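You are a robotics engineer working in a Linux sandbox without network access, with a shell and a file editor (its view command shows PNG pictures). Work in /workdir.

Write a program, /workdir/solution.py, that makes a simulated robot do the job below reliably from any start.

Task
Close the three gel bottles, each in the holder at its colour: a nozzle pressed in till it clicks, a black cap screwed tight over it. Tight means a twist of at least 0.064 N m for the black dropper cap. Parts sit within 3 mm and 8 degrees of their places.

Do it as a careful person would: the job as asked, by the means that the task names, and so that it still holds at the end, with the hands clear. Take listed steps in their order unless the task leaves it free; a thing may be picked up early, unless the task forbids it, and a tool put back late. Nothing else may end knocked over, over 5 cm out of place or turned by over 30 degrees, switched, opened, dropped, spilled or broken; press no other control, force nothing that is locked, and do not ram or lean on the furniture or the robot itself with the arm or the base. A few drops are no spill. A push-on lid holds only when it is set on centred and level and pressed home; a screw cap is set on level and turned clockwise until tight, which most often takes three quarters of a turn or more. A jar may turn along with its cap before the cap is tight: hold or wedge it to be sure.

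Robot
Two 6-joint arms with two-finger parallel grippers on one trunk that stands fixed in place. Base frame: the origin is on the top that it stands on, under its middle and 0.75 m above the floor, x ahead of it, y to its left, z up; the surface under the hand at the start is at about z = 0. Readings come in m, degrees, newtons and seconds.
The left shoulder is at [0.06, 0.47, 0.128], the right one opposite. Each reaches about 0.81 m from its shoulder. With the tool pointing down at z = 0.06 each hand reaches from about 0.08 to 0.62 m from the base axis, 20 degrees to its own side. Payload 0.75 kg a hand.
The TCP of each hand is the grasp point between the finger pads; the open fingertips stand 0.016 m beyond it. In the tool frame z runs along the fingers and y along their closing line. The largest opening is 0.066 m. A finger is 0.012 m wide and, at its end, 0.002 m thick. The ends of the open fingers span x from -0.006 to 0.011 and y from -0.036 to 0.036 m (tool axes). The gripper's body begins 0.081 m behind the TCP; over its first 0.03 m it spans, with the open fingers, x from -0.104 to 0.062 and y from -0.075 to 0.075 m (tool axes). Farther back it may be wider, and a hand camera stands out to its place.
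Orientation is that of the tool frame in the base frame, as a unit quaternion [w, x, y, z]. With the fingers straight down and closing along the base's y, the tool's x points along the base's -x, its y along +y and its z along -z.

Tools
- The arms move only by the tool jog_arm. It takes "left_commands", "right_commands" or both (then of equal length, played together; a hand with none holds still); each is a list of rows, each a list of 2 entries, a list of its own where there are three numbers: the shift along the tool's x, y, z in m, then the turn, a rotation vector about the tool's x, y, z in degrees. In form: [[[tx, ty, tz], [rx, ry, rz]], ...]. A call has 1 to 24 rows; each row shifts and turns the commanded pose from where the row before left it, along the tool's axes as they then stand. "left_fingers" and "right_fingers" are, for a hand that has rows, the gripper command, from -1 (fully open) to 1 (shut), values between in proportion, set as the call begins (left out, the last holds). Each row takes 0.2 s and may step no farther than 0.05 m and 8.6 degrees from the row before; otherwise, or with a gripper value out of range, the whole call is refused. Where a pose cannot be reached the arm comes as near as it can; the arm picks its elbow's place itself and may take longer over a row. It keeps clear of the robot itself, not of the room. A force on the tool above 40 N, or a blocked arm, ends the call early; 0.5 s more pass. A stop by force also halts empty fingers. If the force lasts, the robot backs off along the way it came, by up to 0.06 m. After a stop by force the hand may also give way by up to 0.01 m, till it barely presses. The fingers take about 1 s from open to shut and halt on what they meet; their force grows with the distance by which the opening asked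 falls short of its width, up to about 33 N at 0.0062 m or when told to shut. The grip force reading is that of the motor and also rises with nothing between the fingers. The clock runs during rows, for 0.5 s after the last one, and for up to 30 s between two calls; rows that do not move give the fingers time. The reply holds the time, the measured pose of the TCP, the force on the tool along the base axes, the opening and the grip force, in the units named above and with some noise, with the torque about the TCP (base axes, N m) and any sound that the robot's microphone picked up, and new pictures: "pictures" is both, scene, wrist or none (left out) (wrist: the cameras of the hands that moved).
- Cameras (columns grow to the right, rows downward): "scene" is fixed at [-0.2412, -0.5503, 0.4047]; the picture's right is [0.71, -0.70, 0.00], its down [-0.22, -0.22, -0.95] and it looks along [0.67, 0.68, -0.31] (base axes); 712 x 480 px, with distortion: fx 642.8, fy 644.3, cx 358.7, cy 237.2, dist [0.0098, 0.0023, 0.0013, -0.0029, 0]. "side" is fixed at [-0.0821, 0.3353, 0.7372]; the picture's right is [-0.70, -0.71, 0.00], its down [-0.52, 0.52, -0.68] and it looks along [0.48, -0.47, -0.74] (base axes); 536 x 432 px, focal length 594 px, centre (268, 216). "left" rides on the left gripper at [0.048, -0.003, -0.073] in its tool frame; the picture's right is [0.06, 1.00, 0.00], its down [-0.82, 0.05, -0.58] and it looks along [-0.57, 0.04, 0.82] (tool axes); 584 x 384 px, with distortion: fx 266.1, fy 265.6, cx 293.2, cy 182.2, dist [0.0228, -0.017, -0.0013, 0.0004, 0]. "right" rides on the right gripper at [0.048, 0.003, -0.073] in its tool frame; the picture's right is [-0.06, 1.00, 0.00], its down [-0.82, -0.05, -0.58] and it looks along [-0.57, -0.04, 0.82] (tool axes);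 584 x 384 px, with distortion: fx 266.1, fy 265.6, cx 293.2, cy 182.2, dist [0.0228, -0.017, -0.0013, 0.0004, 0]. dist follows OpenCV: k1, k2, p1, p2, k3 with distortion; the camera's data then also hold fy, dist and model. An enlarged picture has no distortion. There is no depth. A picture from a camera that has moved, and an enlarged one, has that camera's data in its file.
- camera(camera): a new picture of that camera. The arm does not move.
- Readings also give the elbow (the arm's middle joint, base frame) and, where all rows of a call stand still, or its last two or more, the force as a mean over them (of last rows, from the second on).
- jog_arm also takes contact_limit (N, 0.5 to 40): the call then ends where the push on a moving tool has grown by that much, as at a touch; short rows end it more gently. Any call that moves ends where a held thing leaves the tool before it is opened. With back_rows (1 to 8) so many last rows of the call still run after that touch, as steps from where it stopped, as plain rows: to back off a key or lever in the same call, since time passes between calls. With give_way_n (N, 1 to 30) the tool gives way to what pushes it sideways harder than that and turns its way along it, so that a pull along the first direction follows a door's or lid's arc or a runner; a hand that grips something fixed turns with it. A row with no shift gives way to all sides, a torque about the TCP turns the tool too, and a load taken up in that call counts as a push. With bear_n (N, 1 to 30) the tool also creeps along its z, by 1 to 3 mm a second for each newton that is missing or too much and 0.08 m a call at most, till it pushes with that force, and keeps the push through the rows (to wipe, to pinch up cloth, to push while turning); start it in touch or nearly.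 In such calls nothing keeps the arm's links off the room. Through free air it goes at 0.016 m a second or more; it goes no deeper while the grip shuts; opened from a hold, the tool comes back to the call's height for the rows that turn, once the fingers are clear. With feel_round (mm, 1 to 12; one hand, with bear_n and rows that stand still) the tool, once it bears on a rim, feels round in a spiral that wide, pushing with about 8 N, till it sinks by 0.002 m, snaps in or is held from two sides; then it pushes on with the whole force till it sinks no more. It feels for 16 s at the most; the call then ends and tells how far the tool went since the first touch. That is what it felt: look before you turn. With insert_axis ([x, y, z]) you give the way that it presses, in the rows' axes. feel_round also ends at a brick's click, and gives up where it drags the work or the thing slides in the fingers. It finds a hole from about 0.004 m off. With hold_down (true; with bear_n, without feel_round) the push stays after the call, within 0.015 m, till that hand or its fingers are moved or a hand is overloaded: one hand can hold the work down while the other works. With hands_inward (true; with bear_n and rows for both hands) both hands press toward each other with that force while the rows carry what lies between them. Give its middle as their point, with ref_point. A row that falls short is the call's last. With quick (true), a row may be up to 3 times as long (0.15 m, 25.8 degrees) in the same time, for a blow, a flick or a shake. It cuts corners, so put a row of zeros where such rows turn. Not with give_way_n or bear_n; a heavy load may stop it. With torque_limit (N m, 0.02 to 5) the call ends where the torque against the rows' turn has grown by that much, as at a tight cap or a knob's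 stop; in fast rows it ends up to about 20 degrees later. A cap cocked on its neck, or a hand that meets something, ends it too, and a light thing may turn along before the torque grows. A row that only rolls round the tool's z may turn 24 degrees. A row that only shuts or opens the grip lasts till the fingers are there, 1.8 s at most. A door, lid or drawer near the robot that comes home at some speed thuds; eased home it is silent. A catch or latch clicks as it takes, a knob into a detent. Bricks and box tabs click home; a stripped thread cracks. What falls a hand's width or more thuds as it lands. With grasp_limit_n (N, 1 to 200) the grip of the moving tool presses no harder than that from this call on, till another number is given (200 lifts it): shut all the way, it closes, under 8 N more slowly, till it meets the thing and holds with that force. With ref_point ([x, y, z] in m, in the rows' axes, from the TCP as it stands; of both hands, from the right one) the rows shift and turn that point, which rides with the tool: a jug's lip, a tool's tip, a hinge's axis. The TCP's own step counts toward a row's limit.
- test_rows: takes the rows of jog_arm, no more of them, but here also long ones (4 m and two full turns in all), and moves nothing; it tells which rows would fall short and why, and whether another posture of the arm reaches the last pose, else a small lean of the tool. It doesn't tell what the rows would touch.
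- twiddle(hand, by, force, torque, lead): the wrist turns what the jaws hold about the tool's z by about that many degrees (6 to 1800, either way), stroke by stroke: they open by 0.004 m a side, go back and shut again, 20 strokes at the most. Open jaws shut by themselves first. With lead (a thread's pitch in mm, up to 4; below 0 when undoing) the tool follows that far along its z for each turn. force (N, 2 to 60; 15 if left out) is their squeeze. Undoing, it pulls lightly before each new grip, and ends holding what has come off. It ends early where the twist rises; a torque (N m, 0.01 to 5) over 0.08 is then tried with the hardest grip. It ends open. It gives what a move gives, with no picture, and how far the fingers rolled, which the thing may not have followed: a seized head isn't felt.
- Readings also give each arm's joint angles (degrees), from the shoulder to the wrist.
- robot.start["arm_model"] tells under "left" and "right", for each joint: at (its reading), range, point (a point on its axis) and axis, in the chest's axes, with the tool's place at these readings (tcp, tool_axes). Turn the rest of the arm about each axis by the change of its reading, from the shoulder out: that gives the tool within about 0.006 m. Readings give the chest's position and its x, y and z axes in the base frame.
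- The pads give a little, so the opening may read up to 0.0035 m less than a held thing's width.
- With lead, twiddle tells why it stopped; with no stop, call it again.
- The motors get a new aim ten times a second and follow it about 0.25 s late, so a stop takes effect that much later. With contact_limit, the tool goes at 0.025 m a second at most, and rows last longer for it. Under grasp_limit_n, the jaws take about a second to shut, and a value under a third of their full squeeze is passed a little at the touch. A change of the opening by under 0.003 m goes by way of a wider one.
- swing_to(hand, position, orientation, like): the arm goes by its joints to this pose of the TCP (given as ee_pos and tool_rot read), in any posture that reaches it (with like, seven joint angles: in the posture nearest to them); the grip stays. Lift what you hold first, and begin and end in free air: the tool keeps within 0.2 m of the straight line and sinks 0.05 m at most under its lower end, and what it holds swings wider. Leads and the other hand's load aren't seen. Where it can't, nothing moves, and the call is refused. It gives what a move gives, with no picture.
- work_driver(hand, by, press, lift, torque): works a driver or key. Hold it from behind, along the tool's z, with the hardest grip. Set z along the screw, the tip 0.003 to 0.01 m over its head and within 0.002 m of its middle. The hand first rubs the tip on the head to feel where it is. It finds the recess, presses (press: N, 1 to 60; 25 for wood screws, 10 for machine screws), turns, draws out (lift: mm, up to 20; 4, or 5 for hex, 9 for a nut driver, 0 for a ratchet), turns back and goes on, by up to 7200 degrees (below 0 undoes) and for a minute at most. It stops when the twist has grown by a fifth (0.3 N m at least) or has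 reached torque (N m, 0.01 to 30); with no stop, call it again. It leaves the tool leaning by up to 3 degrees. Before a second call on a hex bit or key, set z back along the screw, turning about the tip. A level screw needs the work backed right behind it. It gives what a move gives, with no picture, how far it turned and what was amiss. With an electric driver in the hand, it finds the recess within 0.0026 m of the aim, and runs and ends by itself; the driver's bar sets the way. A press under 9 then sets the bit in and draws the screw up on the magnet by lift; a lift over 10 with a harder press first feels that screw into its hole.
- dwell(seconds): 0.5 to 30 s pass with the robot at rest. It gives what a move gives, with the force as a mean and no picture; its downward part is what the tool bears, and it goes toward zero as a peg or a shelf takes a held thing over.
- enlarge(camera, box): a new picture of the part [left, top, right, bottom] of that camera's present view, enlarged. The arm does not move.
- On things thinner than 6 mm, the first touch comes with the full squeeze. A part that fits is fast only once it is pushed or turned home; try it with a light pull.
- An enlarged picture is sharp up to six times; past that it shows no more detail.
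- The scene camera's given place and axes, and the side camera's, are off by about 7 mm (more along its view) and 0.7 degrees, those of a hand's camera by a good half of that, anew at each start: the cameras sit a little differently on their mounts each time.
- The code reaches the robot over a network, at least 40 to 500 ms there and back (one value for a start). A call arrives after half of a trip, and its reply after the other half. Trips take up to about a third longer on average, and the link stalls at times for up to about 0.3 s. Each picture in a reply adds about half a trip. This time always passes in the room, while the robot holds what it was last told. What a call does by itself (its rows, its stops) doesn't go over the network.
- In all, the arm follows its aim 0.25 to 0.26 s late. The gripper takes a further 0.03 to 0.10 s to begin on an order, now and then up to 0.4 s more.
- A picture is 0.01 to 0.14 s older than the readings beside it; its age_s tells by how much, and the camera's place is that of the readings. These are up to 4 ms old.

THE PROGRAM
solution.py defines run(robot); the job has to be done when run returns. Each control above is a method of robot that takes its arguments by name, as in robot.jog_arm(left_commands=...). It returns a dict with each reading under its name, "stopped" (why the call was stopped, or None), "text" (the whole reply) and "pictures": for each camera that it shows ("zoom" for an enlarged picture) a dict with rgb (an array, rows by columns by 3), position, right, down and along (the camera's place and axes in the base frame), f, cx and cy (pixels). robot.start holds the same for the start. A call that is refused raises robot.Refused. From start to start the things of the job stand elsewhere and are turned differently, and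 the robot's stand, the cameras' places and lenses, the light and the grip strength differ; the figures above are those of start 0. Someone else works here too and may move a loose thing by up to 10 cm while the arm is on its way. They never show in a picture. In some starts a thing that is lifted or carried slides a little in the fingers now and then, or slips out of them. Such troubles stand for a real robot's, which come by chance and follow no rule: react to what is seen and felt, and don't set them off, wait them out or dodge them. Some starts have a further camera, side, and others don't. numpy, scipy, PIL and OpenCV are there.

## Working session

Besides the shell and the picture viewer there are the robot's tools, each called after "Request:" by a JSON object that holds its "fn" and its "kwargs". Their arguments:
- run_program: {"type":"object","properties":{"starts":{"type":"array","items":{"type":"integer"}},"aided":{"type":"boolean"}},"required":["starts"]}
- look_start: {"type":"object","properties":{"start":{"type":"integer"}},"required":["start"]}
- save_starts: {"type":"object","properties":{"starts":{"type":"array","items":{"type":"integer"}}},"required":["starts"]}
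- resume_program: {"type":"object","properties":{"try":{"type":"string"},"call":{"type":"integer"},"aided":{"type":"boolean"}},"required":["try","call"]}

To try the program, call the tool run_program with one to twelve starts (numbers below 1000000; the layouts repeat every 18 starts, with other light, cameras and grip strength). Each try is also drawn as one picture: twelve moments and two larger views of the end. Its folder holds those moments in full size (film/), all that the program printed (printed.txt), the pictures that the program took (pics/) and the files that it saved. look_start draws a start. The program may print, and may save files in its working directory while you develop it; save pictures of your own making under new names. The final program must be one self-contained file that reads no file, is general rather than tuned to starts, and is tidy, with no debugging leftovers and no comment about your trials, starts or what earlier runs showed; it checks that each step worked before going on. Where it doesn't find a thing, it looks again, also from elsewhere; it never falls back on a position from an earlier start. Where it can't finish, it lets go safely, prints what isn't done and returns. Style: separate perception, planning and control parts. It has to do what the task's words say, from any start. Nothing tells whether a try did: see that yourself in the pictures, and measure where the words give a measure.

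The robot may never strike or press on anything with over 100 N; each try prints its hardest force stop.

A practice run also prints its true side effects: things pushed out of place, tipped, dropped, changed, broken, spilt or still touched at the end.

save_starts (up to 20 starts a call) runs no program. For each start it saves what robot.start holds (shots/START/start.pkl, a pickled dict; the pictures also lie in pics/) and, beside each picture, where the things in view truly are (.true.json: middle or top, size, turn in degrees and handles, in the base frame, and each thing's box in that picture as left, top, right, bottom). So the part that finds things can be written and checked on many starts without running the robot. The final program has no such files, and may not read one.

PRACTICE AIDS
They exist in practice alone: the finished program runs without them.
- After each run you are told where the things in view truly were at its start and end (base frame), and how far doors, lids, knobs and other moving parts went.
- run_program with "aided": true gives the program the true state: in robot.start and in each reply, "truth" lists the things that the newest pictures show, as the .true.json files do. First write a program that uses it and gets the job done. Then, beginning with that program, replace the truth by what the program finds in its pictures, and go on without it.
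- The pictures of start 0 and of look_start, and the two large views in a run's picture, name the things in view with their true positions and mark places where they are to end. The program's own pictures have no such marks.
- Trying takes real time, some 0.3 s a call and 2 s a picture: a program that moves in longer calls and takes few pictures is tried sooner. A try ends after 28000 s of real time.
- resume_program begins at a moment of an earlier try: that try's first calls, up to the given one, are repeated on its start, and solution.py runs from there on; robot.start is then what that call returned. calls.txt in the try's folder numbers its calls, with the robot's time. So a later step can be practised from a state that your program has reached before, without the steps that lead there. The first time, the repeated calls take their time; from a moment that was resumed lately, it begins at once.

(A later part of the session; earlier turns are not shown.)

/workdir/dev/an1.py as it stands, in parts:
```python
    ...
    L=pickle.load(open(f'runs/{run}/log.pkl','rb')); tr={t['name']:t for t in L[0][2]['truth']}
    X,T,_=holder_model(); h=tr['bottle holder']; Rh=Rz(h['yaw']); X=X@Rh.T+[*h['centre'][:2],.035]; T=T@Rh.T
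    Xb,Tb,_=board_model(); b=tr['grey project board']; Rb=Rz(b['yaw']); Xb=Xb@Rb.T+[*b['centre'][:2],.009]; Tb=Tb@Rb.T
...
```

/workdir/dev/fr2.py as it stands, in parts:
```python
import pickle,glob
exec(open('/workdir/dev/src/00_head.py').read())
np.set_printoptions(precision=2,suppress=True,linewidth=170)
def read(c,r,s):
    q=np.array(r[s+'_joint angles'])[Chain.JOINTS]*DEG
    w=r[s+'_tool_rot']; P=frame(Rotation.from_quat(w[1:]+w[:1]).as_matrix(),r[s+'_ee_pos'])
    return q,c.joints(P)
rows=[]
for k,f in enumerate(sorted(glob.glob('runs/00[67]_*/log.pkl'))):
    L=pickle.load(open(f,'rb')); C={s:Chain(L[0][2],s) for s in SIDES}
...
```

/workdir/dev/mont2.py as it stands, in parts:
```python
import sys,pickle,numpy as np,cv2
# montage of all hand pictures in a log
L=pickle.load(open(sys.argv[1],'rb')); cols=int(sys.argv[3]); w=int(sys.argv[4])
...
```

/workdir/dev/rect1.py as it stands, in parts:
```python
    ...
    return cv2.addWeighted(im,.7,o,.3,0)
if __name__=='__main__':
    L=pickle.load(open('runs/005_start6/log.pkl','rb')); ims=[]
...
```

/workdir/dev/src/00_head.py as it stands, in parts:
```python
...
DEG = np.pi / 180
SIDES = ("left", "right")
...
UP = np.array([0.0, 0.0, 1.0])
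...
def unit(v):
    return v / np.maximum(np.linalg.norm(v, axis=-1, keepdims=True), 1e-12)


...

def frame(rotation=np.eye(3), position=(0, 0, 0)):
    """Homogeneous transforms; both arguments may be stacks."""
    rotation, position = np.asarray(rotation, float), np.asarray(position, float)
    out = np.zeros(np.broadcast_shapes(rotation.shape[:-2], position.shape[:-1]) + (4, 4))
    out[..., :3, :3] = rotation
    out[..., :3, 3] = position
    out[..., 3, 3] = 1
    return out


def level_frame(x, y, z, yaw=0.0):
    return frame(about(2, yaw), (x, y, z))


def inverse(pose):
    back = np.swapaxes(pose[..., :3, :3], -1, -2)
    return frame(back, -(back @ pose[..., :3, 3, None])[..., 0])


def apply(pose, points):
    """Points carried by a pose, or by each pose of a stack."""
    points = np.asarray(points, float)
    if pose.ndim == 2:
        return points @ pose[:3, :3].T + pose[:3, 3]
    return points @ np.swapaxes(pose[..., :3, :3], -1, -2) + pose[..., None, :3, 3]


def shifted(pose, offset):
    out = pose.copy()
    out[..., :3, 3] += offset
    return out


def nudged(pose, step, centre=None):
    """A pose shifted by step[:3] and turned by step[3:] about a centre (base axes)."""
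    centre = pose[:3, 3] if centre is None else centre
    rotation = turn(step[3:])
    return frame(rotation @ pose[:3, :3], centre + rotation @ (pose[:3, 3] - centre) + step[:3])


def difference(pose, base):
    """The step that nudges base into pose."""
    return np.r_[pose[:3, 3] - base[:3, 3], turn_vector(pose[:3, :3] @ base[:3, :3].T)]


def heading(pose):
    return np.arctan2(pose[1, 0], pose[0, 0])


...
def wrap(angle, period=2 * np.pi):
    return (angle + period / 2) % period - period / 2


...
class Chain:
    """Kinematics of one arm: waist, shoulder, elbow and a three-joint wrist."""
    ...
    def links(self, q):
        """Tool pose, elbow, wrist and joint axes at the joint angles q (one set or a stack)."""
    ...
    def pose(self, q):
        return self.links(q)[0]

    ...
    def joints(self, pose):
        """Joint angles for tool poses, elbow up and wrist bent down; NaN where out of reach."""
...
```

View /workdir/dev/m.png

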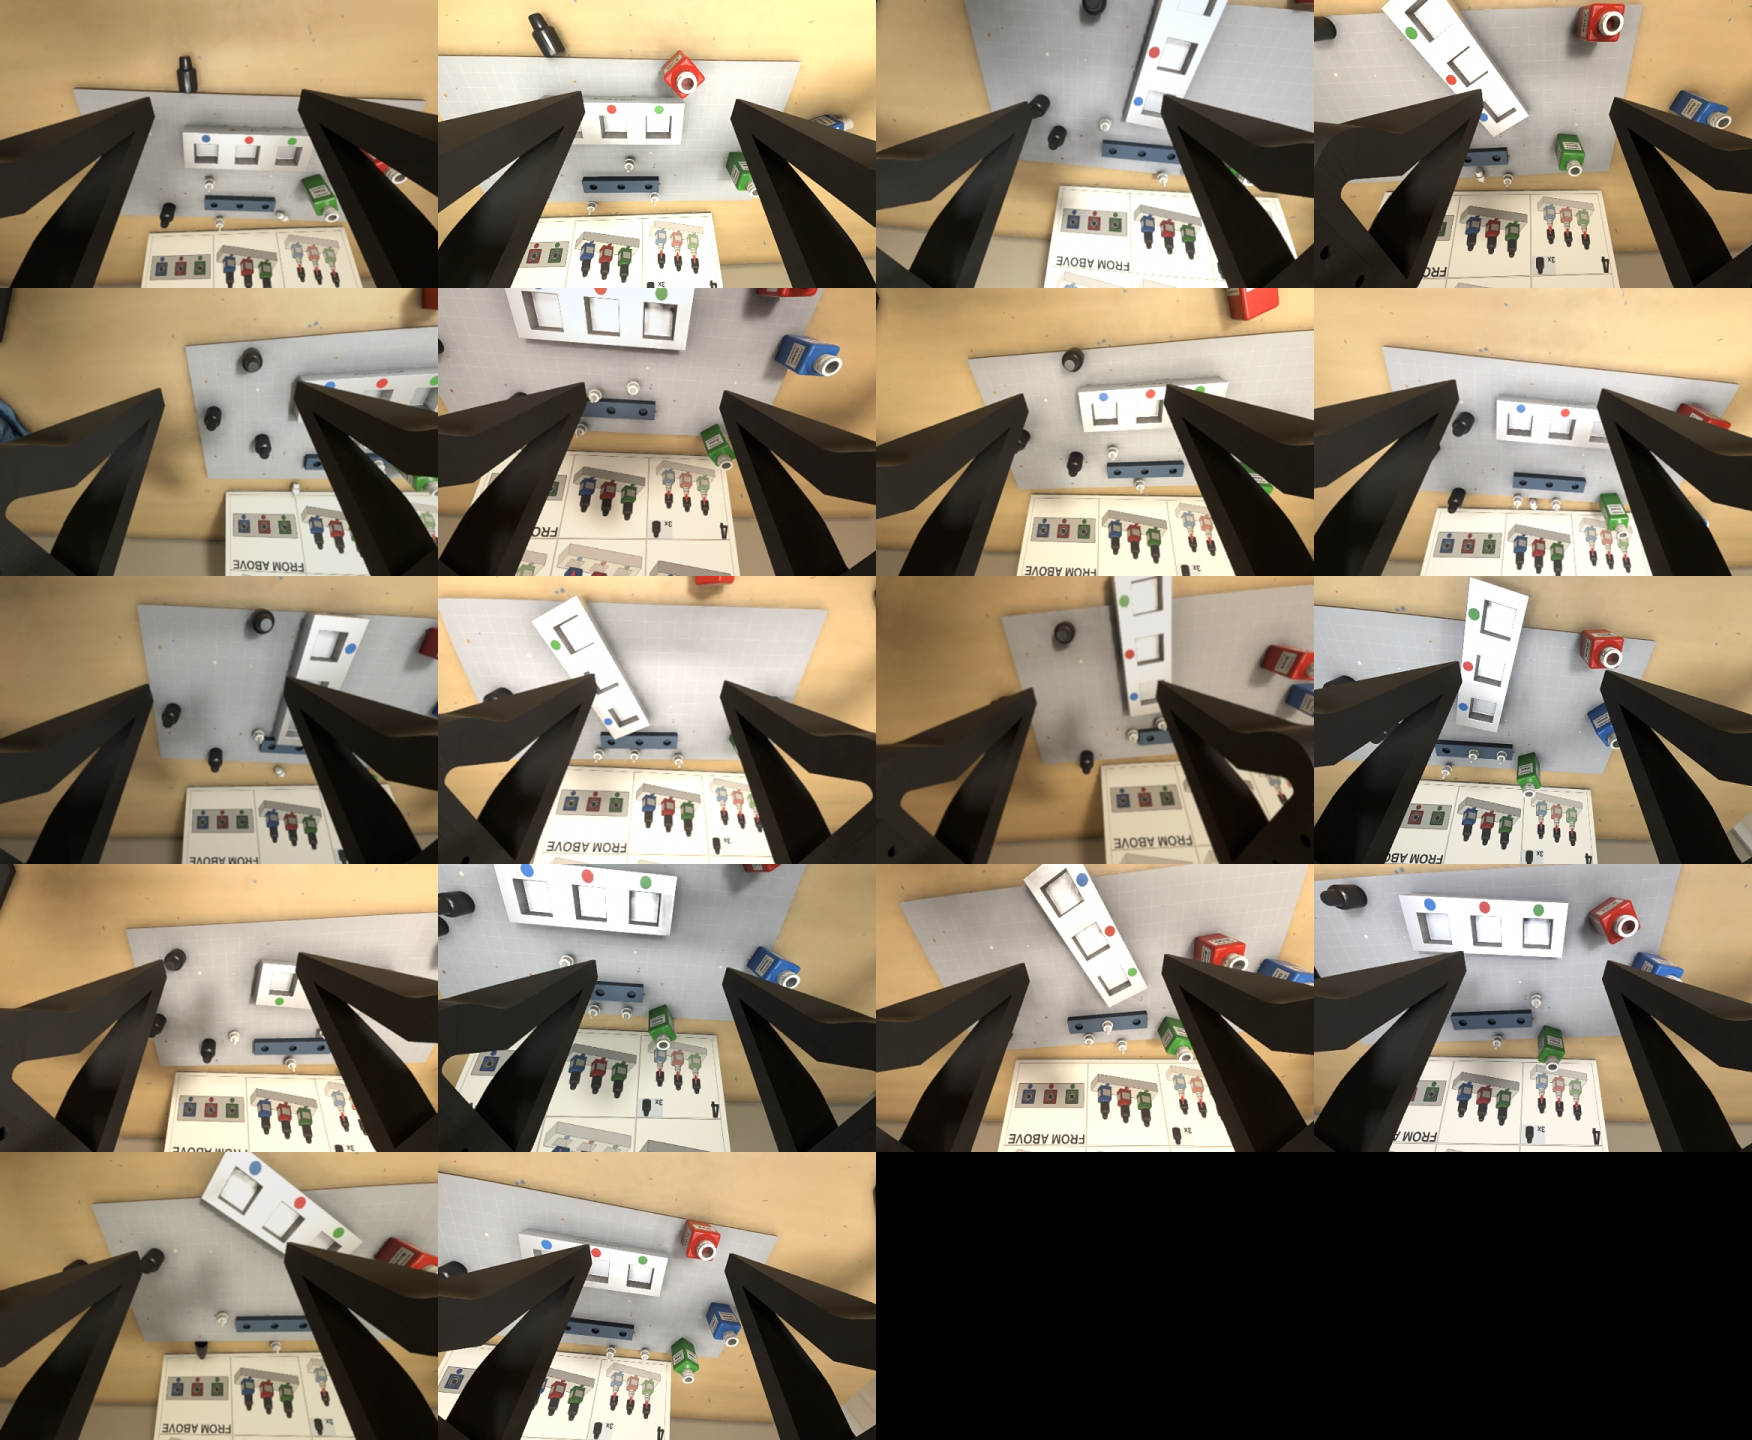

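```bash
cd /workdir && cat > dev/cal1.py <<'E'
"""first version of calibration from scratch, for measuring geometry"""
import pickle,glob,sys,time
exec(open('/workdir/dev/src/00_head.py').read())
np.set_printoptions(precision=2,suppress=True,linewidth=170)
def read_pose(r,s):
    w=r[s+'_tool_rot']; return frame(Rotation.from_quat(w[1:]+w[:1]).as_matrix(),r[s+'_ee_pos'])
def camera_pose(p): return frame(Rotation.from_matrix(np.array([p['right'],p['down'],p['along']]).T).as_matrix(),p['position'])
class View:
    def __init__(s,p,side):
        s.side=side; s.rgb=p['rgb']; s.stated=camera_pose(p); s.pose=s.stated
        s.focal=np.array([p['f'],p.get('fy',p['f'])]); s.centre=np.array([p['cx'],p['cy']])-.5; s.k=np.array(p.get('dist',np.zeros(5)))
        s.im=cv2.GaussianBlur(s.rgb.astype(np.float32),(0,0),.7); s.clear=np.ones(s.rgb.shape[:2],bool)
    def bend(s,xy):
        x,y=xy[...,0],xy[...,1]; r2=np.minimum(x*x+y*y,2.2); k=s.k; d=1+k[0]*r2+k[1]*r2*r2
        return np.stack([x*d+2*k[2]*x*y+k[3]*(r2+2*x*x),y*d+k[2]*(r2+2*y*y)+2*k[3]*x*y],-1)
    def project(s,X):
        Y=(X-s.pose[:3,3])@s.pose[:3,:3]; return s.bend(Y[...,:2]/np.maximum(Y[...,2:],1e-3))*s.focal+s.centre
    def rays(s,uv):
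        xy=b=(np.asarray(uv,float)-s.centre)/s.focal
        for _ in range(3): xy=xy+b-s.bend(xy)
        return unit(np.concatenate([xy,np.ones_like(xy[...,:1])],-1))@s.pose[:3,:3].T
    def ground(s,uv,z):
        d=s.rays(uv); return s.pose[:3,3]+d*(z-s.pose[2,3])/np.minimum(d[...,2:],-.05)
    def sample(s,im,uv,fill=0): return cv2.remap(im,uv[...,0].astype(np.float32),uv[...,1].astype(np.float32),cv2.INTER_LINEAR,borderValue=fill)
    def sees(s,uv): return s.sample(s.clear.astype(np.uint8),uv.reshape(1,-1,2) if uv.ndim==2 else uv).reshape(uv.shape[:-1])>0
    def slope(s,X,n):
        R=s.pose[:3,:3]; Y=(X-s.pose[:3,3])@R; m=n*s.focal; z=np.maximum(Y[:,2:],1e-3)
        return (np.c_[m,-(m*Y[:,:2]/z).sum(1)]/z)@R.T
def loop(corners,step):
    c=np.asarray(corners,float); P=[];T=[]
    for a,b in zip(c,np.roll(c,-1,0)):
        n=max(1,int(np.linalg.norm(b-a)/step)); P.append(a+(np.arange(n)[:,None]+.5)/n*(b-a)); T.append(np.tile(unit(b-a),(n,1)))
    return np.vstack(P),np.vstack(T)
def rect(x,y,z,w,h): return np.array([(x-w/2,y-h/2,z),(x+w/2,y-h/2,z),(x+w/2,y+h/2,z),(x-w/2,y+h/2,z)])
def ring(x,y,z,r,n=16):
    a=np.arange(n)*2*np.pi/n; return np.c_[x+r*np.cos(a),y+r*np.sin(a),z+0*a]
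def edges(*parts):
    return [np.vstack(x) for x in zip(*[(*loop(c,step),np.tile(sig,(len(loop(c,step)[0]),1))) for c,step,sig in parts])]
BR=np.ones(3)/3; TINT=dict(red=np.array([1.,-1,0]),green=np.array([-1.,1,0]),blue=np.array([-1.,0,1]))
PX=dict(green=-.062,red=0,blue=.062)
HOLDER=edges((rect(0,0,.035,.192,.064),.004,BR),*[(rect(x,.0037,.035,.0363,.0363),.004,-BR) for x in PX.values()],*[(ring(x,-.0234,.035,.00655),.004,TINT[c]/2-BR) for c,x in PX.items()])
BOARD=edges((rect(0,0,.009,.5,.26),.008,TINT['blue']/2+BR/4))
def match(v,pose,E,reach):
    X=apply(pose,E[0]); p=v.project(X); d=unit(v.project(X+1e-4*E[1]@pose[:3,:3].T)-p); n=np.c_[-d[:,1],d[:,0]]
    ok=v.sees(p)&v.sees(p+n*reach)&v.sees(p-n*reach)
    if not ok.any(): return np.zeros((0,3)),np.zeros((0,2)),np.zeros((0,2)),np.zeros(0)
    p,n,sig=p[ok],n[ok],E[2][ok]
    s=np.arange(-reach-1,reach+1.01,.5); P=v.sample(v.im,p[:,None]+s[:,None]*n[:,None])
    y=(P*(sig/(P.mean(1)+10))[:,None]).sum(2); g=y[:,:-2]-y[:,2:]; s=s[2:-2]
    a,b,c=g[:,:-2],g[:,1:-1],g[:,2:]
    sc=np.where((b>=a)&(b>c)&(b>.012),np.sqrt(np.abs(b))*np.exp(-1.4*(s/reach)**2),0); j=sc.argmax(1); i=np.arange(len(p))
    a,b,c=a[i,j],b[i,j],c[i,j]; off=s[j]+.25*(a-c)/np.minimum(a-2*b+c,-1e-9)
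    w=np.where(sc.max(1)>0,np.minimum(1,b/.05),0)
    return E[0][ok],p+np.where(w>0,off,0)[:,None]*n,n,w
def paint(rgb):
    h,s,v=cv2.split(cv2.cvtColor(cv2.GaussianBlur(rgb,(0,0),.7),cv2.COLOR_RGB2HSV)); h=h*2.
    return dict(red=((h<16)|(h>335))&(s>70)&(v>60),green=(h>75)&(h<160)&(s>55)&(v>45),blue=(h>198)&(h<240)&(s>70)&(v>55))
def dots(v):
    out=[]
    for c,m in paint(v.rgb).items():
        n,lab,st,cen=cv2.connectedComponentsWithStats((m&v.clear).astype(np.uint8))
        for s_,u in zip(st[1:],cen[1:]):
            g=v.ground(u+np.array([[0,0],[1,0],[0,1]]),.035); area=s_[4]*np.linalg.norm(np.cross(g[1]-g[0],g[2]-g[0]))
            if s_[4]>12 and 60e-6<area<220e-6 and s_[4]>.55*s_[2]*s_[3]: out.append((c,u,g[0]))
    return out
def holder_guesses(v):
    D=dots(v); out=[]
    for i,a in enumerate(D):
        for b in D[:i]:
            span=PX[a[0]]-PX[b[0]]; d=a[2]-b[2]
            if span and abs(np.linalg.norm(d)/abs(span)-1)<.13:
                d=d/span; P=level_frame(0,0,0,np.arctan2(d[1],d[0])); P[:2,3]=(a[2]-apply(P,(PX[a[0]],-.0234,.035)))[:2]; out.append((v,P,a,b))
    return out
NP=15
SIG=np.r_[np.array([.7,.7,.7,2,2,4])*DEG,[.004]*3,[.5*DEG]*3,np.array([.5,.5,.3])*DEG]
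class Rig:
    def __init__(s,start,side,mount): s.chain=Chain(start,side); s.mount=mount; s.x=np.zeros(NP)
    def tool(s,q,x):
        P,e,w,ax=s.chain.links(q); c=P[:3,3]*.4+w*.6
        sag=np.zeros(6); sag[1]=x[12]*(np.cross(c-s.chain.shoulder,-UP)@ax[1]/.3-1);sag[2]=x[13]*(np.cross(c-e,-UP)@ax[2]/.25-1); sag[4]=x[14]*np.cross(c-w,-UP)@ax[4]/.08
        return s.chain.pose(q+x[:6]+sag)
    def camera(s,q,x): return s.tool(q,x)@nudged(s.mount,x[6:12])
def adjust(rigs,views,marks,found,reach,jit=(.0003,.05*DEG),sig=SIG,iters=3):
    names=list(marks); n0=2*NP; n1=n0+3*len(names); N=n1+6*len(views)
    for it in range(iters):
        x0=np.concatenate([rigs[s].x for s in SIDES]+[np.zeros(3*len(names))]+[v.jit for v in views])
        pr=np.concatenate([sig,sig,np.ones(3*len(names)),np.tile(np.repeat(jit,3),len(views))])**-2.
        H=np.diag(pr); g=pr*x0; st=[]
        for i,v in enumerate(views):
            r=rigs[v.side]; base=r.camera(v.q,r.x); v.pose=nudged(base,v.jit)
            A=np.zeros((6,N)); o=NP*SIDES.index(v.side)
            for k in range(NP): A[:,o+k]=difference(r.camera(v.q,r.x+1e-5*np.eye(NP)[k]),base)/1e-5
            A[:,n1+6*i:n1+6*i+6]=np.eye(6)
            for name,(X,uv,n,w) in found[i]:
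                if not len(X): continue
                X=apply(marks[name],X); e=((v.project(X)-uv)*n).sum(1); s=v.slope(X,n)
                J=-np.c_[s,np.cross(X-v.pose[:3,3],s)]@A; k=n0+3*names.index(name)
                J[:,k:k+2]=s[:,:2]; J[:,k+2]=np.cross(X-marks[name][:3,3],s)[:,2]
                ww=w/(1+(e/(reach/4))**2)**1.5/.6**2; H+=J.T@(J*ww[:,None]); g+=J.T@(ww*e); st.append((name,i,e,w))
        d=-np.linalg.solve(H,g)
        for j,s in enumerate(SIDES): rigs[s].x=rigs[s].x+d[j*NP:(j+1)*NP]
        for j,nm in enumerate(names): a=d[n0+3*j:n0+3*j+3]; marks[nm]=nudged(marks[nm],np.r_[a[:2],0,0,0,a[2]])
        for i,v in enumerate(views): v.jit=v.jit+d[n1+6*i:n1+6*i+6]; v.pose=nudged(rigs[v.side].camera(v.q,rigs[v.side].x),v.jit)
    return H,st
def mosaic(views,z,f,res=.004,box=(-.05,.65,-.5,.55)):
    X,Y=np.meshgrid(np.arange(box[0],box[1],res),np.arange(box[2],box[3],res),indexing='ij'); G=np.stack([X,Y,z+0*X],-1); L=[]
    for v in views:
        uv=v.project(G); a=v.sample(f(v),uv); a[~v.sees(uv)]=np.nan; L.append(a)
    return np.array(L)
def find_board(views):
    import warnings; warnings.simplefilter('ignore')
    M=np.nan_to_num(np.nanmedian(mosaic(views,.009,lambda v:np.clip(((v.im[...,0]-v.im[...,2])/(v.im[...,0]+v.im[...,2]+10)-.17)*12,-1,1)),0)).astype(np.float32); best=(-1e9,)
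    for yaw in np.arange(0,180,2)*DEG:
        K=np.zeros((161,161),np.float32)
        for m,val in ((.016,1),(0,-1),(-.016,0)): cv2.fillConvexPoly(K,np.int32((apply(level_frame(0,0,0,yaw),rect(0,0,0,.5+2*m,.26+2*m))[:,1::-1]/.004+80)*16),val,shift=4)
        S=cv2.filter2D(M,-1,K,borderType=cv2.BORDER_CONSTANT); i,j=np.unravel_index(S.argmax(),S.shape)
        best=max(best,(S[i,j],-.05+.004*i,-.5+.004*j,yaw))
    return level_frame(best[1],best[2],0,best[3]-np.pi)
def load(f):
    L=pickle.load(open(f,'rb')); views=[]; rigs={}; truth={}
    for n,k,r in L:
        for t in r.get('truth',[]): truth.setdefault((t['name'],tuple(np.round(t['centre'],2))),t)
    for s in SIDES:
        R=[r for n,k,r in L if s in r.get('pictures',{}) and 'clock' in r]; V=[View(r['pictures'][s],s) for r in R]
        M=np.mean([inverse(read_pose(r,s))@v.stated for r,v in zip(R,V)],0); M[:3,:3]=Rotation.from_matrix(M[:3,:3]).as_matrix()
        rigs[s]=Rig(L[0][2],s,M)
        lo=np.percentile([v.im.max(2) for v in V],85,axis=0); clear=~(cv2.dilate((lo<105).astype(np.uint8),np.ones((7,7)))>0)
        for v in V: v.q=rigs[s].chain.joints(v.stated@inverse(M)); v.jit=np.zeros(6); v.clear=clear
        views+=V[1:]
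    return rigs,views,list(truth.values())
def calibrate(rigs,views,**kw):
    G=[g for v in views for g in holder_guesses(v)]
    near=lambda a,b:np.linalg.norm(a[:2,3]-b[:2,3])<.05 and abs(wrap(heading(a)-heading(b)))<15*DEG
    G=max(([h for h in G if near(g[1],h[1])] for g in G),key=len); marks={'holder':G[0][1]}
    found=[[('holder',(np.array([(PX[d[0]],-.0234,.035)]*2),np.array([d[1]]*2),np.eye(2),np.ones(2))) for g in G if g[0] is v for d in g[2:]] for v in views]
    for reach in (200,30,8): adjust(rigs,views,marks,found,reach,**kw)
    for reach in (8,5,3): adjust(rigs,views,marks,[[('holder',match(v,marks['holder'],HOLDER,reach))] for v in views],reach,**kw)
    marks['board']=find_board(views)
    for reach in (10,6,4,2.5,2): H,st=adjust(rigs,views,marks,[[(n,match(v,marks[n],E,min(reach,4) if n=='holder' else reach)) for n,E in (('holder',HOLDER),('board',BOARD))] for v in views],reach,**kw)
    return marks,H,st,[sum(g[0].side==s for g in G) for s in SIDES]
if __name__=='__main__':
    out={}
    for f in sorted(glob.glob('runs/00[67]_*/log.pkl')):
        t0=time.time(); rigs,views,truth=load(f); marks,H,st,ng=calibrate(rigs,views); sd=np.sqrt(np.diag(np.linalg.inv(H)))
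        th=[t for t in truth if t['name']=='bottle holder'][0]; tb=[t for t in truth if 'board' in t['name']][0]
        er=lambda P,t:np.r_[(P[:2,3]-t['centre'][:2])*1000,wrap(heading(P)-t['yaw']*DEG)/DEG].round(1)
        inl=lambda nm:round(float(np.mean(np.concatenate([(abs(e)<.8)&(w>0) for n,i,e,w in st if n==nm]))),2)
        J=np.array([v.jit for v in views])
        print(f[9:17],ng,er(marks['holder'],th),er(marks['board'],tb),inl('holder'),inl('board'),'jit',(J[:,:3].std()*1000).round(2),(J[:,3:].std()/DEG).round(3),'sdm',sd[6:9]*1000,'g',rigs['left'].x[12:]/DEG,round(time.time()-t0,1))
        out[f]=({s:rigs[s].x for s in SIDES},[v.jit for v in views],marks)
    pickle.dump(out,open('dev/cal1.pkl','wb'))
E
OMP_NUM_THREADS=1 timeout 550 python3 dev/cal1.py
```

```text
start108 [9, 11] [3.6 0.8 0.3] [ 3.3 -0.2  0.3] 0.92 0.93 jit 0.13 0.017 sdm [0.29 0.49 1.57] g [0.1  0.19 0.02] 20.5
start109 [8, 8] [0.5 1.1 0.8] [0.5 1.2 0.8] 0.85 0.92 jit 0.13 0.014 sdm [0.26 0.43 1.51] g [-0.05 -0.05 -0.11] 14.6
start110 [3, 2] [-7.4 -0.3 -0.3] [-7.1 -1.1 -0.4] 0.89 0.95 jit 0.14 0.021 sdm [0.29 0.5  1.57] g [-0.59  0.14 -0.  ] 17.2
start111 [8, 5] [-4.9  1.5 -0.4] [-3.9  2.6 -0.2] 0.89 0.85 jit 0.17 0.021 sdm [0.31 0.49 1.53] g [0.29 0.18 0.04] 21.8
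start112 [9, 8] [-2.1 -3.4 -0.4] [-2.1 -4.1 -0.4] 0.93 0.95 jit 0.16 0.02 sdm [0.23 0.41 1.47] g [-0.1   0.22  0.02] 17.4
start113 [1, 4] [ 1.7 -0.8 -0.4] [ 1.4 -1.  -0.4] 0.88 0.87 jit 0.12 0.019 sdm [0.28 0.49 1.78] g [-0.49 -0.08 -0.04] 13.4
start114 [8, 8] [-4.4  0.7 -0.2] [-4.5  0.3 -0.2] 0.81 0.93 jit 0.16 0.018 sdm [0.26 0.43 1.54] g [ 0.14 -0.38 -0.21] 13.6
start115 [5, 7] [ 3.4 -0.5  0.4] [3.4 0.  0.4] 0.91 0.9 jit 0.15 0.024 sdm [0.23 0.43 1.5 ] g [0.2  0.04 0.  ] 10.7
start116 [6, 8] [ 6.   0.3 -0.2] [ 6.  -0.5 -0.4] 0.9 0.89 jit 0.11 0.016 sdm [0.27 0.51 1.53] g [-0.16  0.01  0.08] 11.5
start117 [8, 9] [1.3 1.7 0.6] [1.2 1.8 0.5] 0.88 0.94 jit 0.18 0.022 sdm [0.27 0.49 1.47] g [ 0.36 -0.14  0.  ] 10.9
start118 [3, 5] [0.6 0.2 0.3] [1.2 0.6 0.2] 0.86 0.87 jit 0.24 0.033 sdm [0.28 0.41 1.5 ] g [ 0.64 -0.12 -0.11] 10.1
start119 [5, 8] [ 2.  -0.   0.2] [ 1.9 -0.7  0.2] 0.91 0.83 jit 0.1 0.015 sdm [0.3  0.46 1.54] g [ 0.02 -0.04 -0.11] 10.5
start120 [11, 7] [-9.3  2.4  0. ] [-8.9  1.5  0.5] 0.87 0.92 jit 0.19 0.026 sdm [0.26 0.49 1.52] g [ 0.42  0.03 -0.06] 10.0
start121 [4, 1] [-1.9 -0.5 -0.6] [-2.1 -0.7 -0.5] 0.82 0.89 jit 0.1 0.014 sdm [0.3  0.52 1.66] g [-0.23  0.05 -0.04] 9.9
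start122 [3, 9] [ 4.4  1.  -0.2] [ 4.7  1.9 -0.1] 0.9 0.85 jit 0.17 0.017 sdm [0.29 0.51 1.63] g [-0.14 -0.04  0.06] 10.4
start123 [5, 4] [ 6.4 -1.   0. ] [6.8 0.2 0.3] 0.9 0.88 jit 0.11 0.014 sdm [0.27 0.47 1.6 ] g [-0.26  0.04 -0.07] 9.7
start124 [6, 5] [ 1.  -0.5  0.1] [ 1.3 -1.   0. ] 0.89 0.84 jit 0.15 0.018 sdm [0.31 0.48 1.49] g [-0.07  0.17  0.07] 10.2
start125 [9, 8] [-4.7 -0.3 -0.3] [-4.7 -0.4 -0.3] 0.92 0.87 jit 0.15 0.017 sdm [0.27 0.47 1.53] g [ 0.28  0.06 -0.02] 10.7
```

```bash
cd /workdir && cat > dev/fing1.py <<'E'
import sys; sys.path.insert(0,'dev')
from cal1 import *
C=pickle.load(open('dev/cal1.pkl','rb')); D=[]
for f in sorted(C):
    rigs,views,truth=load(f); L=pickle.load(open(f,'rb'))
    for s in SIDES:
        V=[v for v in views if v.side==s]; v=V[0]
        v.im=np.percentile([u.im for u in V],60,axis=0).astype(np.float32); v.rgb=v.im.astype(np.uint8); v.clear=v.clear|True
        v.pose=nudged(rigs[s].mount,C[f][0][s][6:12]); v.nominal=rigs[s].mount; v.gap=np.mean([r[s+'_opening'] for n,k,r in L if 'clock' in r]); D.append(v)
pickle.dump([v.__dict__ for v in D],open('dev/fing1.pkl','wb'))
print(np.array([v.gap for v in D])*1000); print(np.array([v.nominal[:3,3] for v in D[:6]])*1000)
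print(np.array([C[f][0][s] for f in C for s in SIDES]).std(0)*np.r_[[1/DEG]*6,[1000]*3,[1/DEG]*6])
ims=[]
for v in (D[0],D[3]):
    im=cv2.resize((255*(v.im/255)**.55).astype(np.uint8),None,fx=3,fy=3,interpolation=cv2.INTER_CUBIC)
    for g in (1,-1):
        P=np.array([(-27,5,-45),(-14,2.2,-10),(-6,0,16),(6,0,16),(6,2,16),(14,14.5,-10),(27,26,-45)])*MM; P[:,1]=g*(P[:,1]+.033)
        cv2.polylines(im,[np.int32((v.project(P)+.5)*3)],False,(0,255,0),1)
    ims.append(im[250:])
cv2.imwrite('dev/m.png',np.vstack(ims)[...,::-1])
E
OMP_NUM_THREADS=1 timeout 550 python3 dev/fing1.py
```

```text
[65.7 66.  65.9 66.1 66.  66.2 66.1 66.1 66.1 65.9 66.1 65.9 66.2 66.1 66.  65.9 65.9 66.1 66.1 66.1 65.8 66.  65.7 66.1 65.9 66.  65.9 65.9 66.2 66.  65.8 66.  66.
 65.7 66.  65.8]
[[ 47.63  -2.93 -73.41]
 [ 48.13   3.07 -72.73]
 [ 47.69  -2.96 -73.46]
 [ 48.15   3.23 -72.73]
 [ 47.77  -2.7  -73.51]
 [ 47.38   2.81 -72.77]]
[0.82 0.52 0.41 2.16 1.39 2.08 3.89 2.93 4.37 0.22 0.26 0.05 0.27 0.13 0.07]
```

View /workdir/dev/m.png

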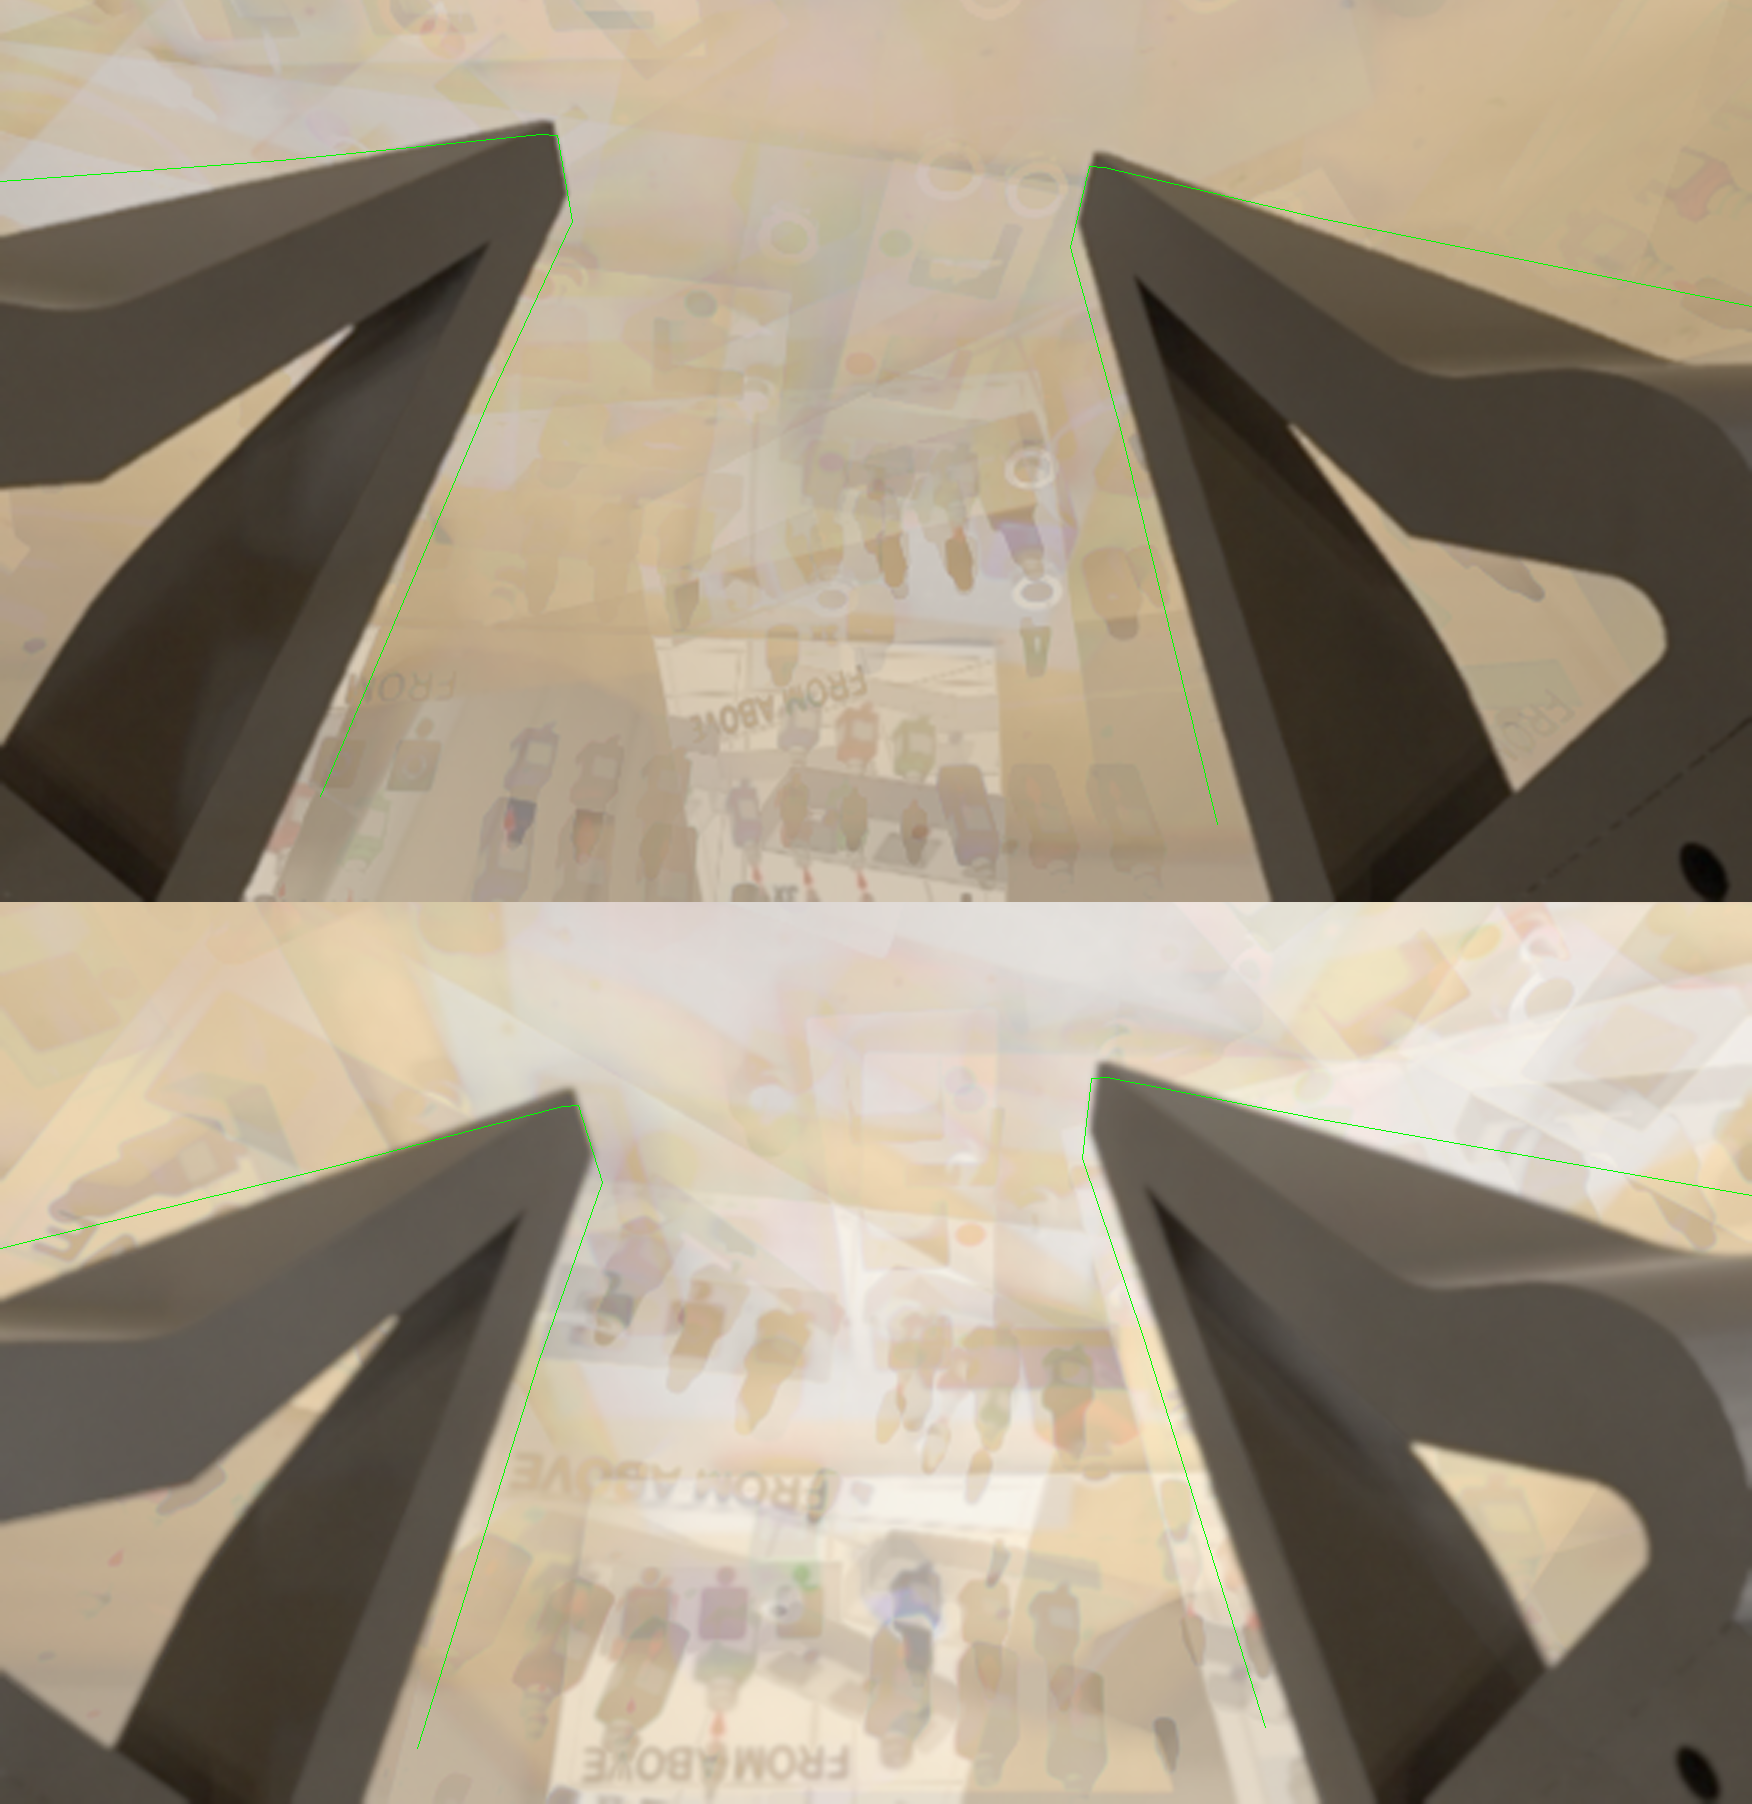

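```bash
cd /workdir && cat > dev/fing2.py <<'E'
import sys; sys.path.insert(0,'dev')
from cal1 import *
from scipy.optimize import least_squares
D=[]
for d in pickle.load(open('dev/fing1.pkl','rb')):
    v=View.__new__(View); v.__dict__=d; v.p0=v.pose.copy(); D.append(v)
V=np.array([(-19,5,-45),(-3,0,16),(8,0,16),(8,2,16),(12.5,15,-10)],float)*MM
SEG=[(1,0,.04,.9,30),(2,1,.25,.75,5),(3,4,.08,.95,25)]
def pts(V):
    P=[];T=[]
    for g in (1,-1):
        W=V.copy(); W[:,1]=g*(W[:,1]+.033)
        for a,b,u0,u1,n in SEG:
            u=np.linspace(u0,u1,n)[:,None]; P.append(W[a]+u*(W[b]-W[a])); t=unit(W[b]-W[a])*(-1 if (a,b)==(3,4) else 1); T.append(np.tile(t*g,(n,1)))
    return np.vstack(P),np.vstack(T)
def m2(v,V,reach):
    P,T=pts(V); v.clear[:]=True
    best=None
    X,uv,n,w=match(v,np.eye(4),(P,T,np.tile(SG*BR,(len(P),1))),reach)
    idx=[np.flatnonzero((P==x).all(1))[0] for x in X]
    return np.array(idx),uv,n,w
for SG in (1,-1): print(SG,m2(D[0],V,15)[3].mean())
SG=max((1,-1),key=lambda s:(globals().__setitem__('SG',s),m2(D[0],V,15)[3].mean())[1])
xs=np.zeros((len(D),6))
def prior(v):
    c=v.p0[:3,3]; j6=np.r_[np.cross(UP,c),UP]*.5*DEG; zz=np.r_[0,0,1.5e-3,0,0,0]
    return np.linalg.inv(np.diag(np.r_[.4e-3,.3e-3,.1e-3,.2*DEG,.2*DEG,.05*DEG]**2)+np.outer(j6,j6)+np.outer(zz,zz))
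V0=V.copy(); free=[0,1,3,4,5,6,7,8,9,10,11,12,13]
for reach in (25,15,8,4,3,2):
    M=[m2(v,V,reach) for v in D]
    for it in range(4):
        N=15+6*len(D); H=np.zeros((N,N)); g=np.zeros(N); pr=np.full(15,1/.01**2); pr[[2,14]]=1e10; H[:15,:15]=np.diag(pr); g[:15]=pr*(V-V0).ravel()
        # tip vertices share z, inner tip vertices share y
        for a,b in ((5,8),(8,11),(4,7),(6,9)):
            r=np.zeros(N); r[a]=1;r[b]=-1; H+=np.outer(r,r)/.0002**2; g+=r*(V.ravel()[a]-V.ravel()[b])/.0002**2
        H[10,10]+=1/.0003**2; g[10]+=(V[3,1]-V[2,1]-.002)/.0003**2
        P=pts(V)[0]; dP=np.array([(pts(V+1e-5*np.eye(15)[k].reshape(5,3))[0]-P)/1e-5 for k in range(15)]); es=[]
        for i,(v,(idx,uv,n,w)) in enumerate(zip(D,M)):
            X=P[idx]; e=((v.project(X)-uv)*n).sum(1); s=v.slope(X,n); J=np.zeros((len(X),N)); J[:,:15]=np.einsum('kni,ni->nk',dP[:,idx],s)
            o=15+6*i; J[:,o:o+6]=-np.c_[s,np.cross(X-v.pose[:3,3],s)]; ww=w/(1+(e/(reach/4))**2)**1.5/.8**2
            H+=J.T@(J*ww[:,None]); g+=J.T@(ww*e); Pi=prior(v); H[o:o+6,o:o+6]+=Pi; g[o:o+6]+=Pi@xs[i]; es.append(e[w>0])
        d=-np.linalg.solve(H,g); V=V+d[:15].reshape(5,3); xs+=d[15:].reshape(-1,6)
        for v,x in zip(D,xs): v.pose=nudged(v.p0,x)
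    print(reach,np.median(abs(np.concatenate(es))).round(3),(V*1000).round(1).tolist())
print(np.sqrt(np.diag(np.linalg.inv(H)))[:21]*1000)
k=np.r_[[1000]*3,[1/DEG]*3]
print('change mean',xs.mean(0)*k,'sd',xs.std(0)*k, 'L',xs[::2].mean(0)*k,'R',xs[1::2].mean(0)*k)
T=np.array([difference(v.pose,v.nominal) for v in D])*k; print('total',T.mean(0),T.std(0)); print(T[:8])
pickle.dump([v.pose for v in D],open('dev/fing2.pkl','wb'))
E
OMP_NUM_THREADS=1 timeout 550 python3 dev/fing2.py
```

```text
1 0.4586986165292673
-1 1.0
25 0.104 [[-23.1, 5.8, -45.0], [-2.2, 0.3, 16.6], [7.8, 0.3, 16.6], [7.8, 2.3, 16.6], [13.2, 13.6, -10.0]]
15 0.091 [[-22.7, 5.5, -45.0], [-1.7, 0.0, 15.7], [8.1, 0.0, 15.7], [8.1, 2.0, 15.7], [13.4, 12.7, -10.0]]
8 0.082 [[-22.6, 5.5, -45.0], [-1.6, -0.1, 15.5], [8.2, -0.0, 15.5], [8.2, 1.9, 15.5], [13.4, 12.6, -10.0]]
4 0.08 [[-22.6, 5.5, -45.0], [-1.7, -0.1, 15.5], [8.2, -0.0, 15.5], [8.2, 1.9, 15.5], [13.4, 12.7, -10.0]]
3 0.082 [[-22.6, 5.5, -45.0], [-1.7, -0.1, 15.6], [8.2, -0.0, 15.6], [8.2, 2.0, 15.6], [13.4, 12.8, -10.0]]
2 0.082 [[-22.6, 5.5, -45.0], [-1.7, -0.1, 15.5], [8.2, -0.0, 15.5], [8.2, 2.0, 15.5], [13.4, 12.8, -10.0]]
[0.72 0.37 0.01 0.6  0.4  1.1  0.44 0.41 1.12 0.4  0.28 1.14 0.25 0.79 0.01 0.16 0.22 0.33 1.8  2.28 1.53]
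change mean [-0.   -0.05 -0.02  0.   -0.   -0.08] sd [0.31 0.3  1.27 0.09 0.05 0.23] L [ 0.02 -0.18 -0.04 -0.07 -0.02 -0.13] R [-0.03  0.08  0.01  0.07  0.01 -0.04]
total [-0.11  0.13  0.23  0.05  0.03 -0.09] [3.8  2.92 4.59 0.27 0.27 0.24]
[[ 0.79  6.94 -2.6   0.08  0.26 -0.05]
 [-6.01 -1.99  6.07  0.72  0.48 -0.23]
 [-4.84  0.2   9.12 -0.06 -0.08  0.37]
 [ 4.84  5.23 -2.55  0.09 -0.03 -0.35]
 [-2.15 -0.97  6.33 -0.2   0.08 -0.08]
 [ 1.16  1.04 -1.84  0.52  0.05 -0.18]
 [-0.05 -6.56 -4.29  0.24 -0.47 -0.2 ]
 [-0.45  2.48  2.54  0.2  -0.09  0.25]]
```

```bash
cd /workdir && cat > dev/geo2.py <<'E'
import sys,warnings; sys.path.insert(0,'dev'); warnings.simplefilter('ignore')
from cal1 import *
C=pickle.load(open('dev/cal1.pkl','rb'))
def get(f):
    rigs,views,truth=load(f)
    for v,j in zip(views,C[f][1]): v.pose=nudged(rigs[v.side].camera(v.q,C[f][0][v.side]),j)
    return views,C[f][2],truth
def plane(views,P,xs,ys):
    X,Y=np.meshgrid(xs,ys); G=apply(P,np.stack([X,Y,0*X],-1)); L=[]
    for v in views:
        uv=v.project(G); a=v.sample(v.im,uv); a[~v.sees(uv)]=np.nan; L.append(a)
    return np.array(L)
if __name__=='__main__':
  ims=[]
  for f in sorted(C)[::2]:
    views,marks,truth=get(f)
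    im=np.nan_to_num(np.nanmedian(plane(views,shifted(marks['board'],(0,0,.021)),np.arange(-.12,.12,.0005),np.arange(.14,.03,-.0005)),0)).astype(np.uint8)
    for x in range(0,480,40): cv2.line(im,(x,0),(x,8 if x!=240 else 20),(255,0,0))
    for y in range(0,220,40): cv2.line(im,(0,y),(8,y),(255,0,0))
    ims.append(im[:220,:480])
    tl=[t for t in truth if t['name']=='leaflet']; print(f,tl[0]['centre'],tl[0]['size'],tl[0]['yaw'],tl[0]['tilt'])
  cv2.imwrite('dev/m.png',np.vstack([np.hstack(ims[i:i+3]) for i in range(0,9,3)])[...,::-1])
E
OMP_NUM_THREADS=1 timeout 550 python3 dev/geo2.py
```

```text
runs/006_start108/log.pkl [0.62, -0.05, 0.133] [0.42, 0.193, 0.265] -90.0 0
runs/006_start110/log.pkl [0.532, 0.035, 0.133] [0.42, 0.193, 0.265] -90.0 0
runs/006_start112/log.pkl [0.583, 0.092, 0.133] [0.42, 0.193, 0.265] -90.0 0
runs/006_start114/log.pkl [0.564, -0.044, 0.133] [0.42, 0.193, 0.265] -92.0 0
runs/006_start116/log.pkl [0.584, 0.037, 0.133] [0.42, 0.193, 0.265] -91.0 0
runs/006_start118/log.pkl [0.5, 0.125, 0.133] [0.42, 0.193, 0.265] -91.0 0
runs/007_start120/log.pkl [0.549, 0.014, 0.133] [0.42, 0.193, 0.265] -90.0 0
runs/007_start122/log.pkl [0.525, -0.038, 0.133] [0.42, 0.193, 0.265] -92.0 0
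runs/007_start124/log.pkl [0.572, -0.01, 0.133] [0.42, 0.193, 0.265] -89.0 0
```

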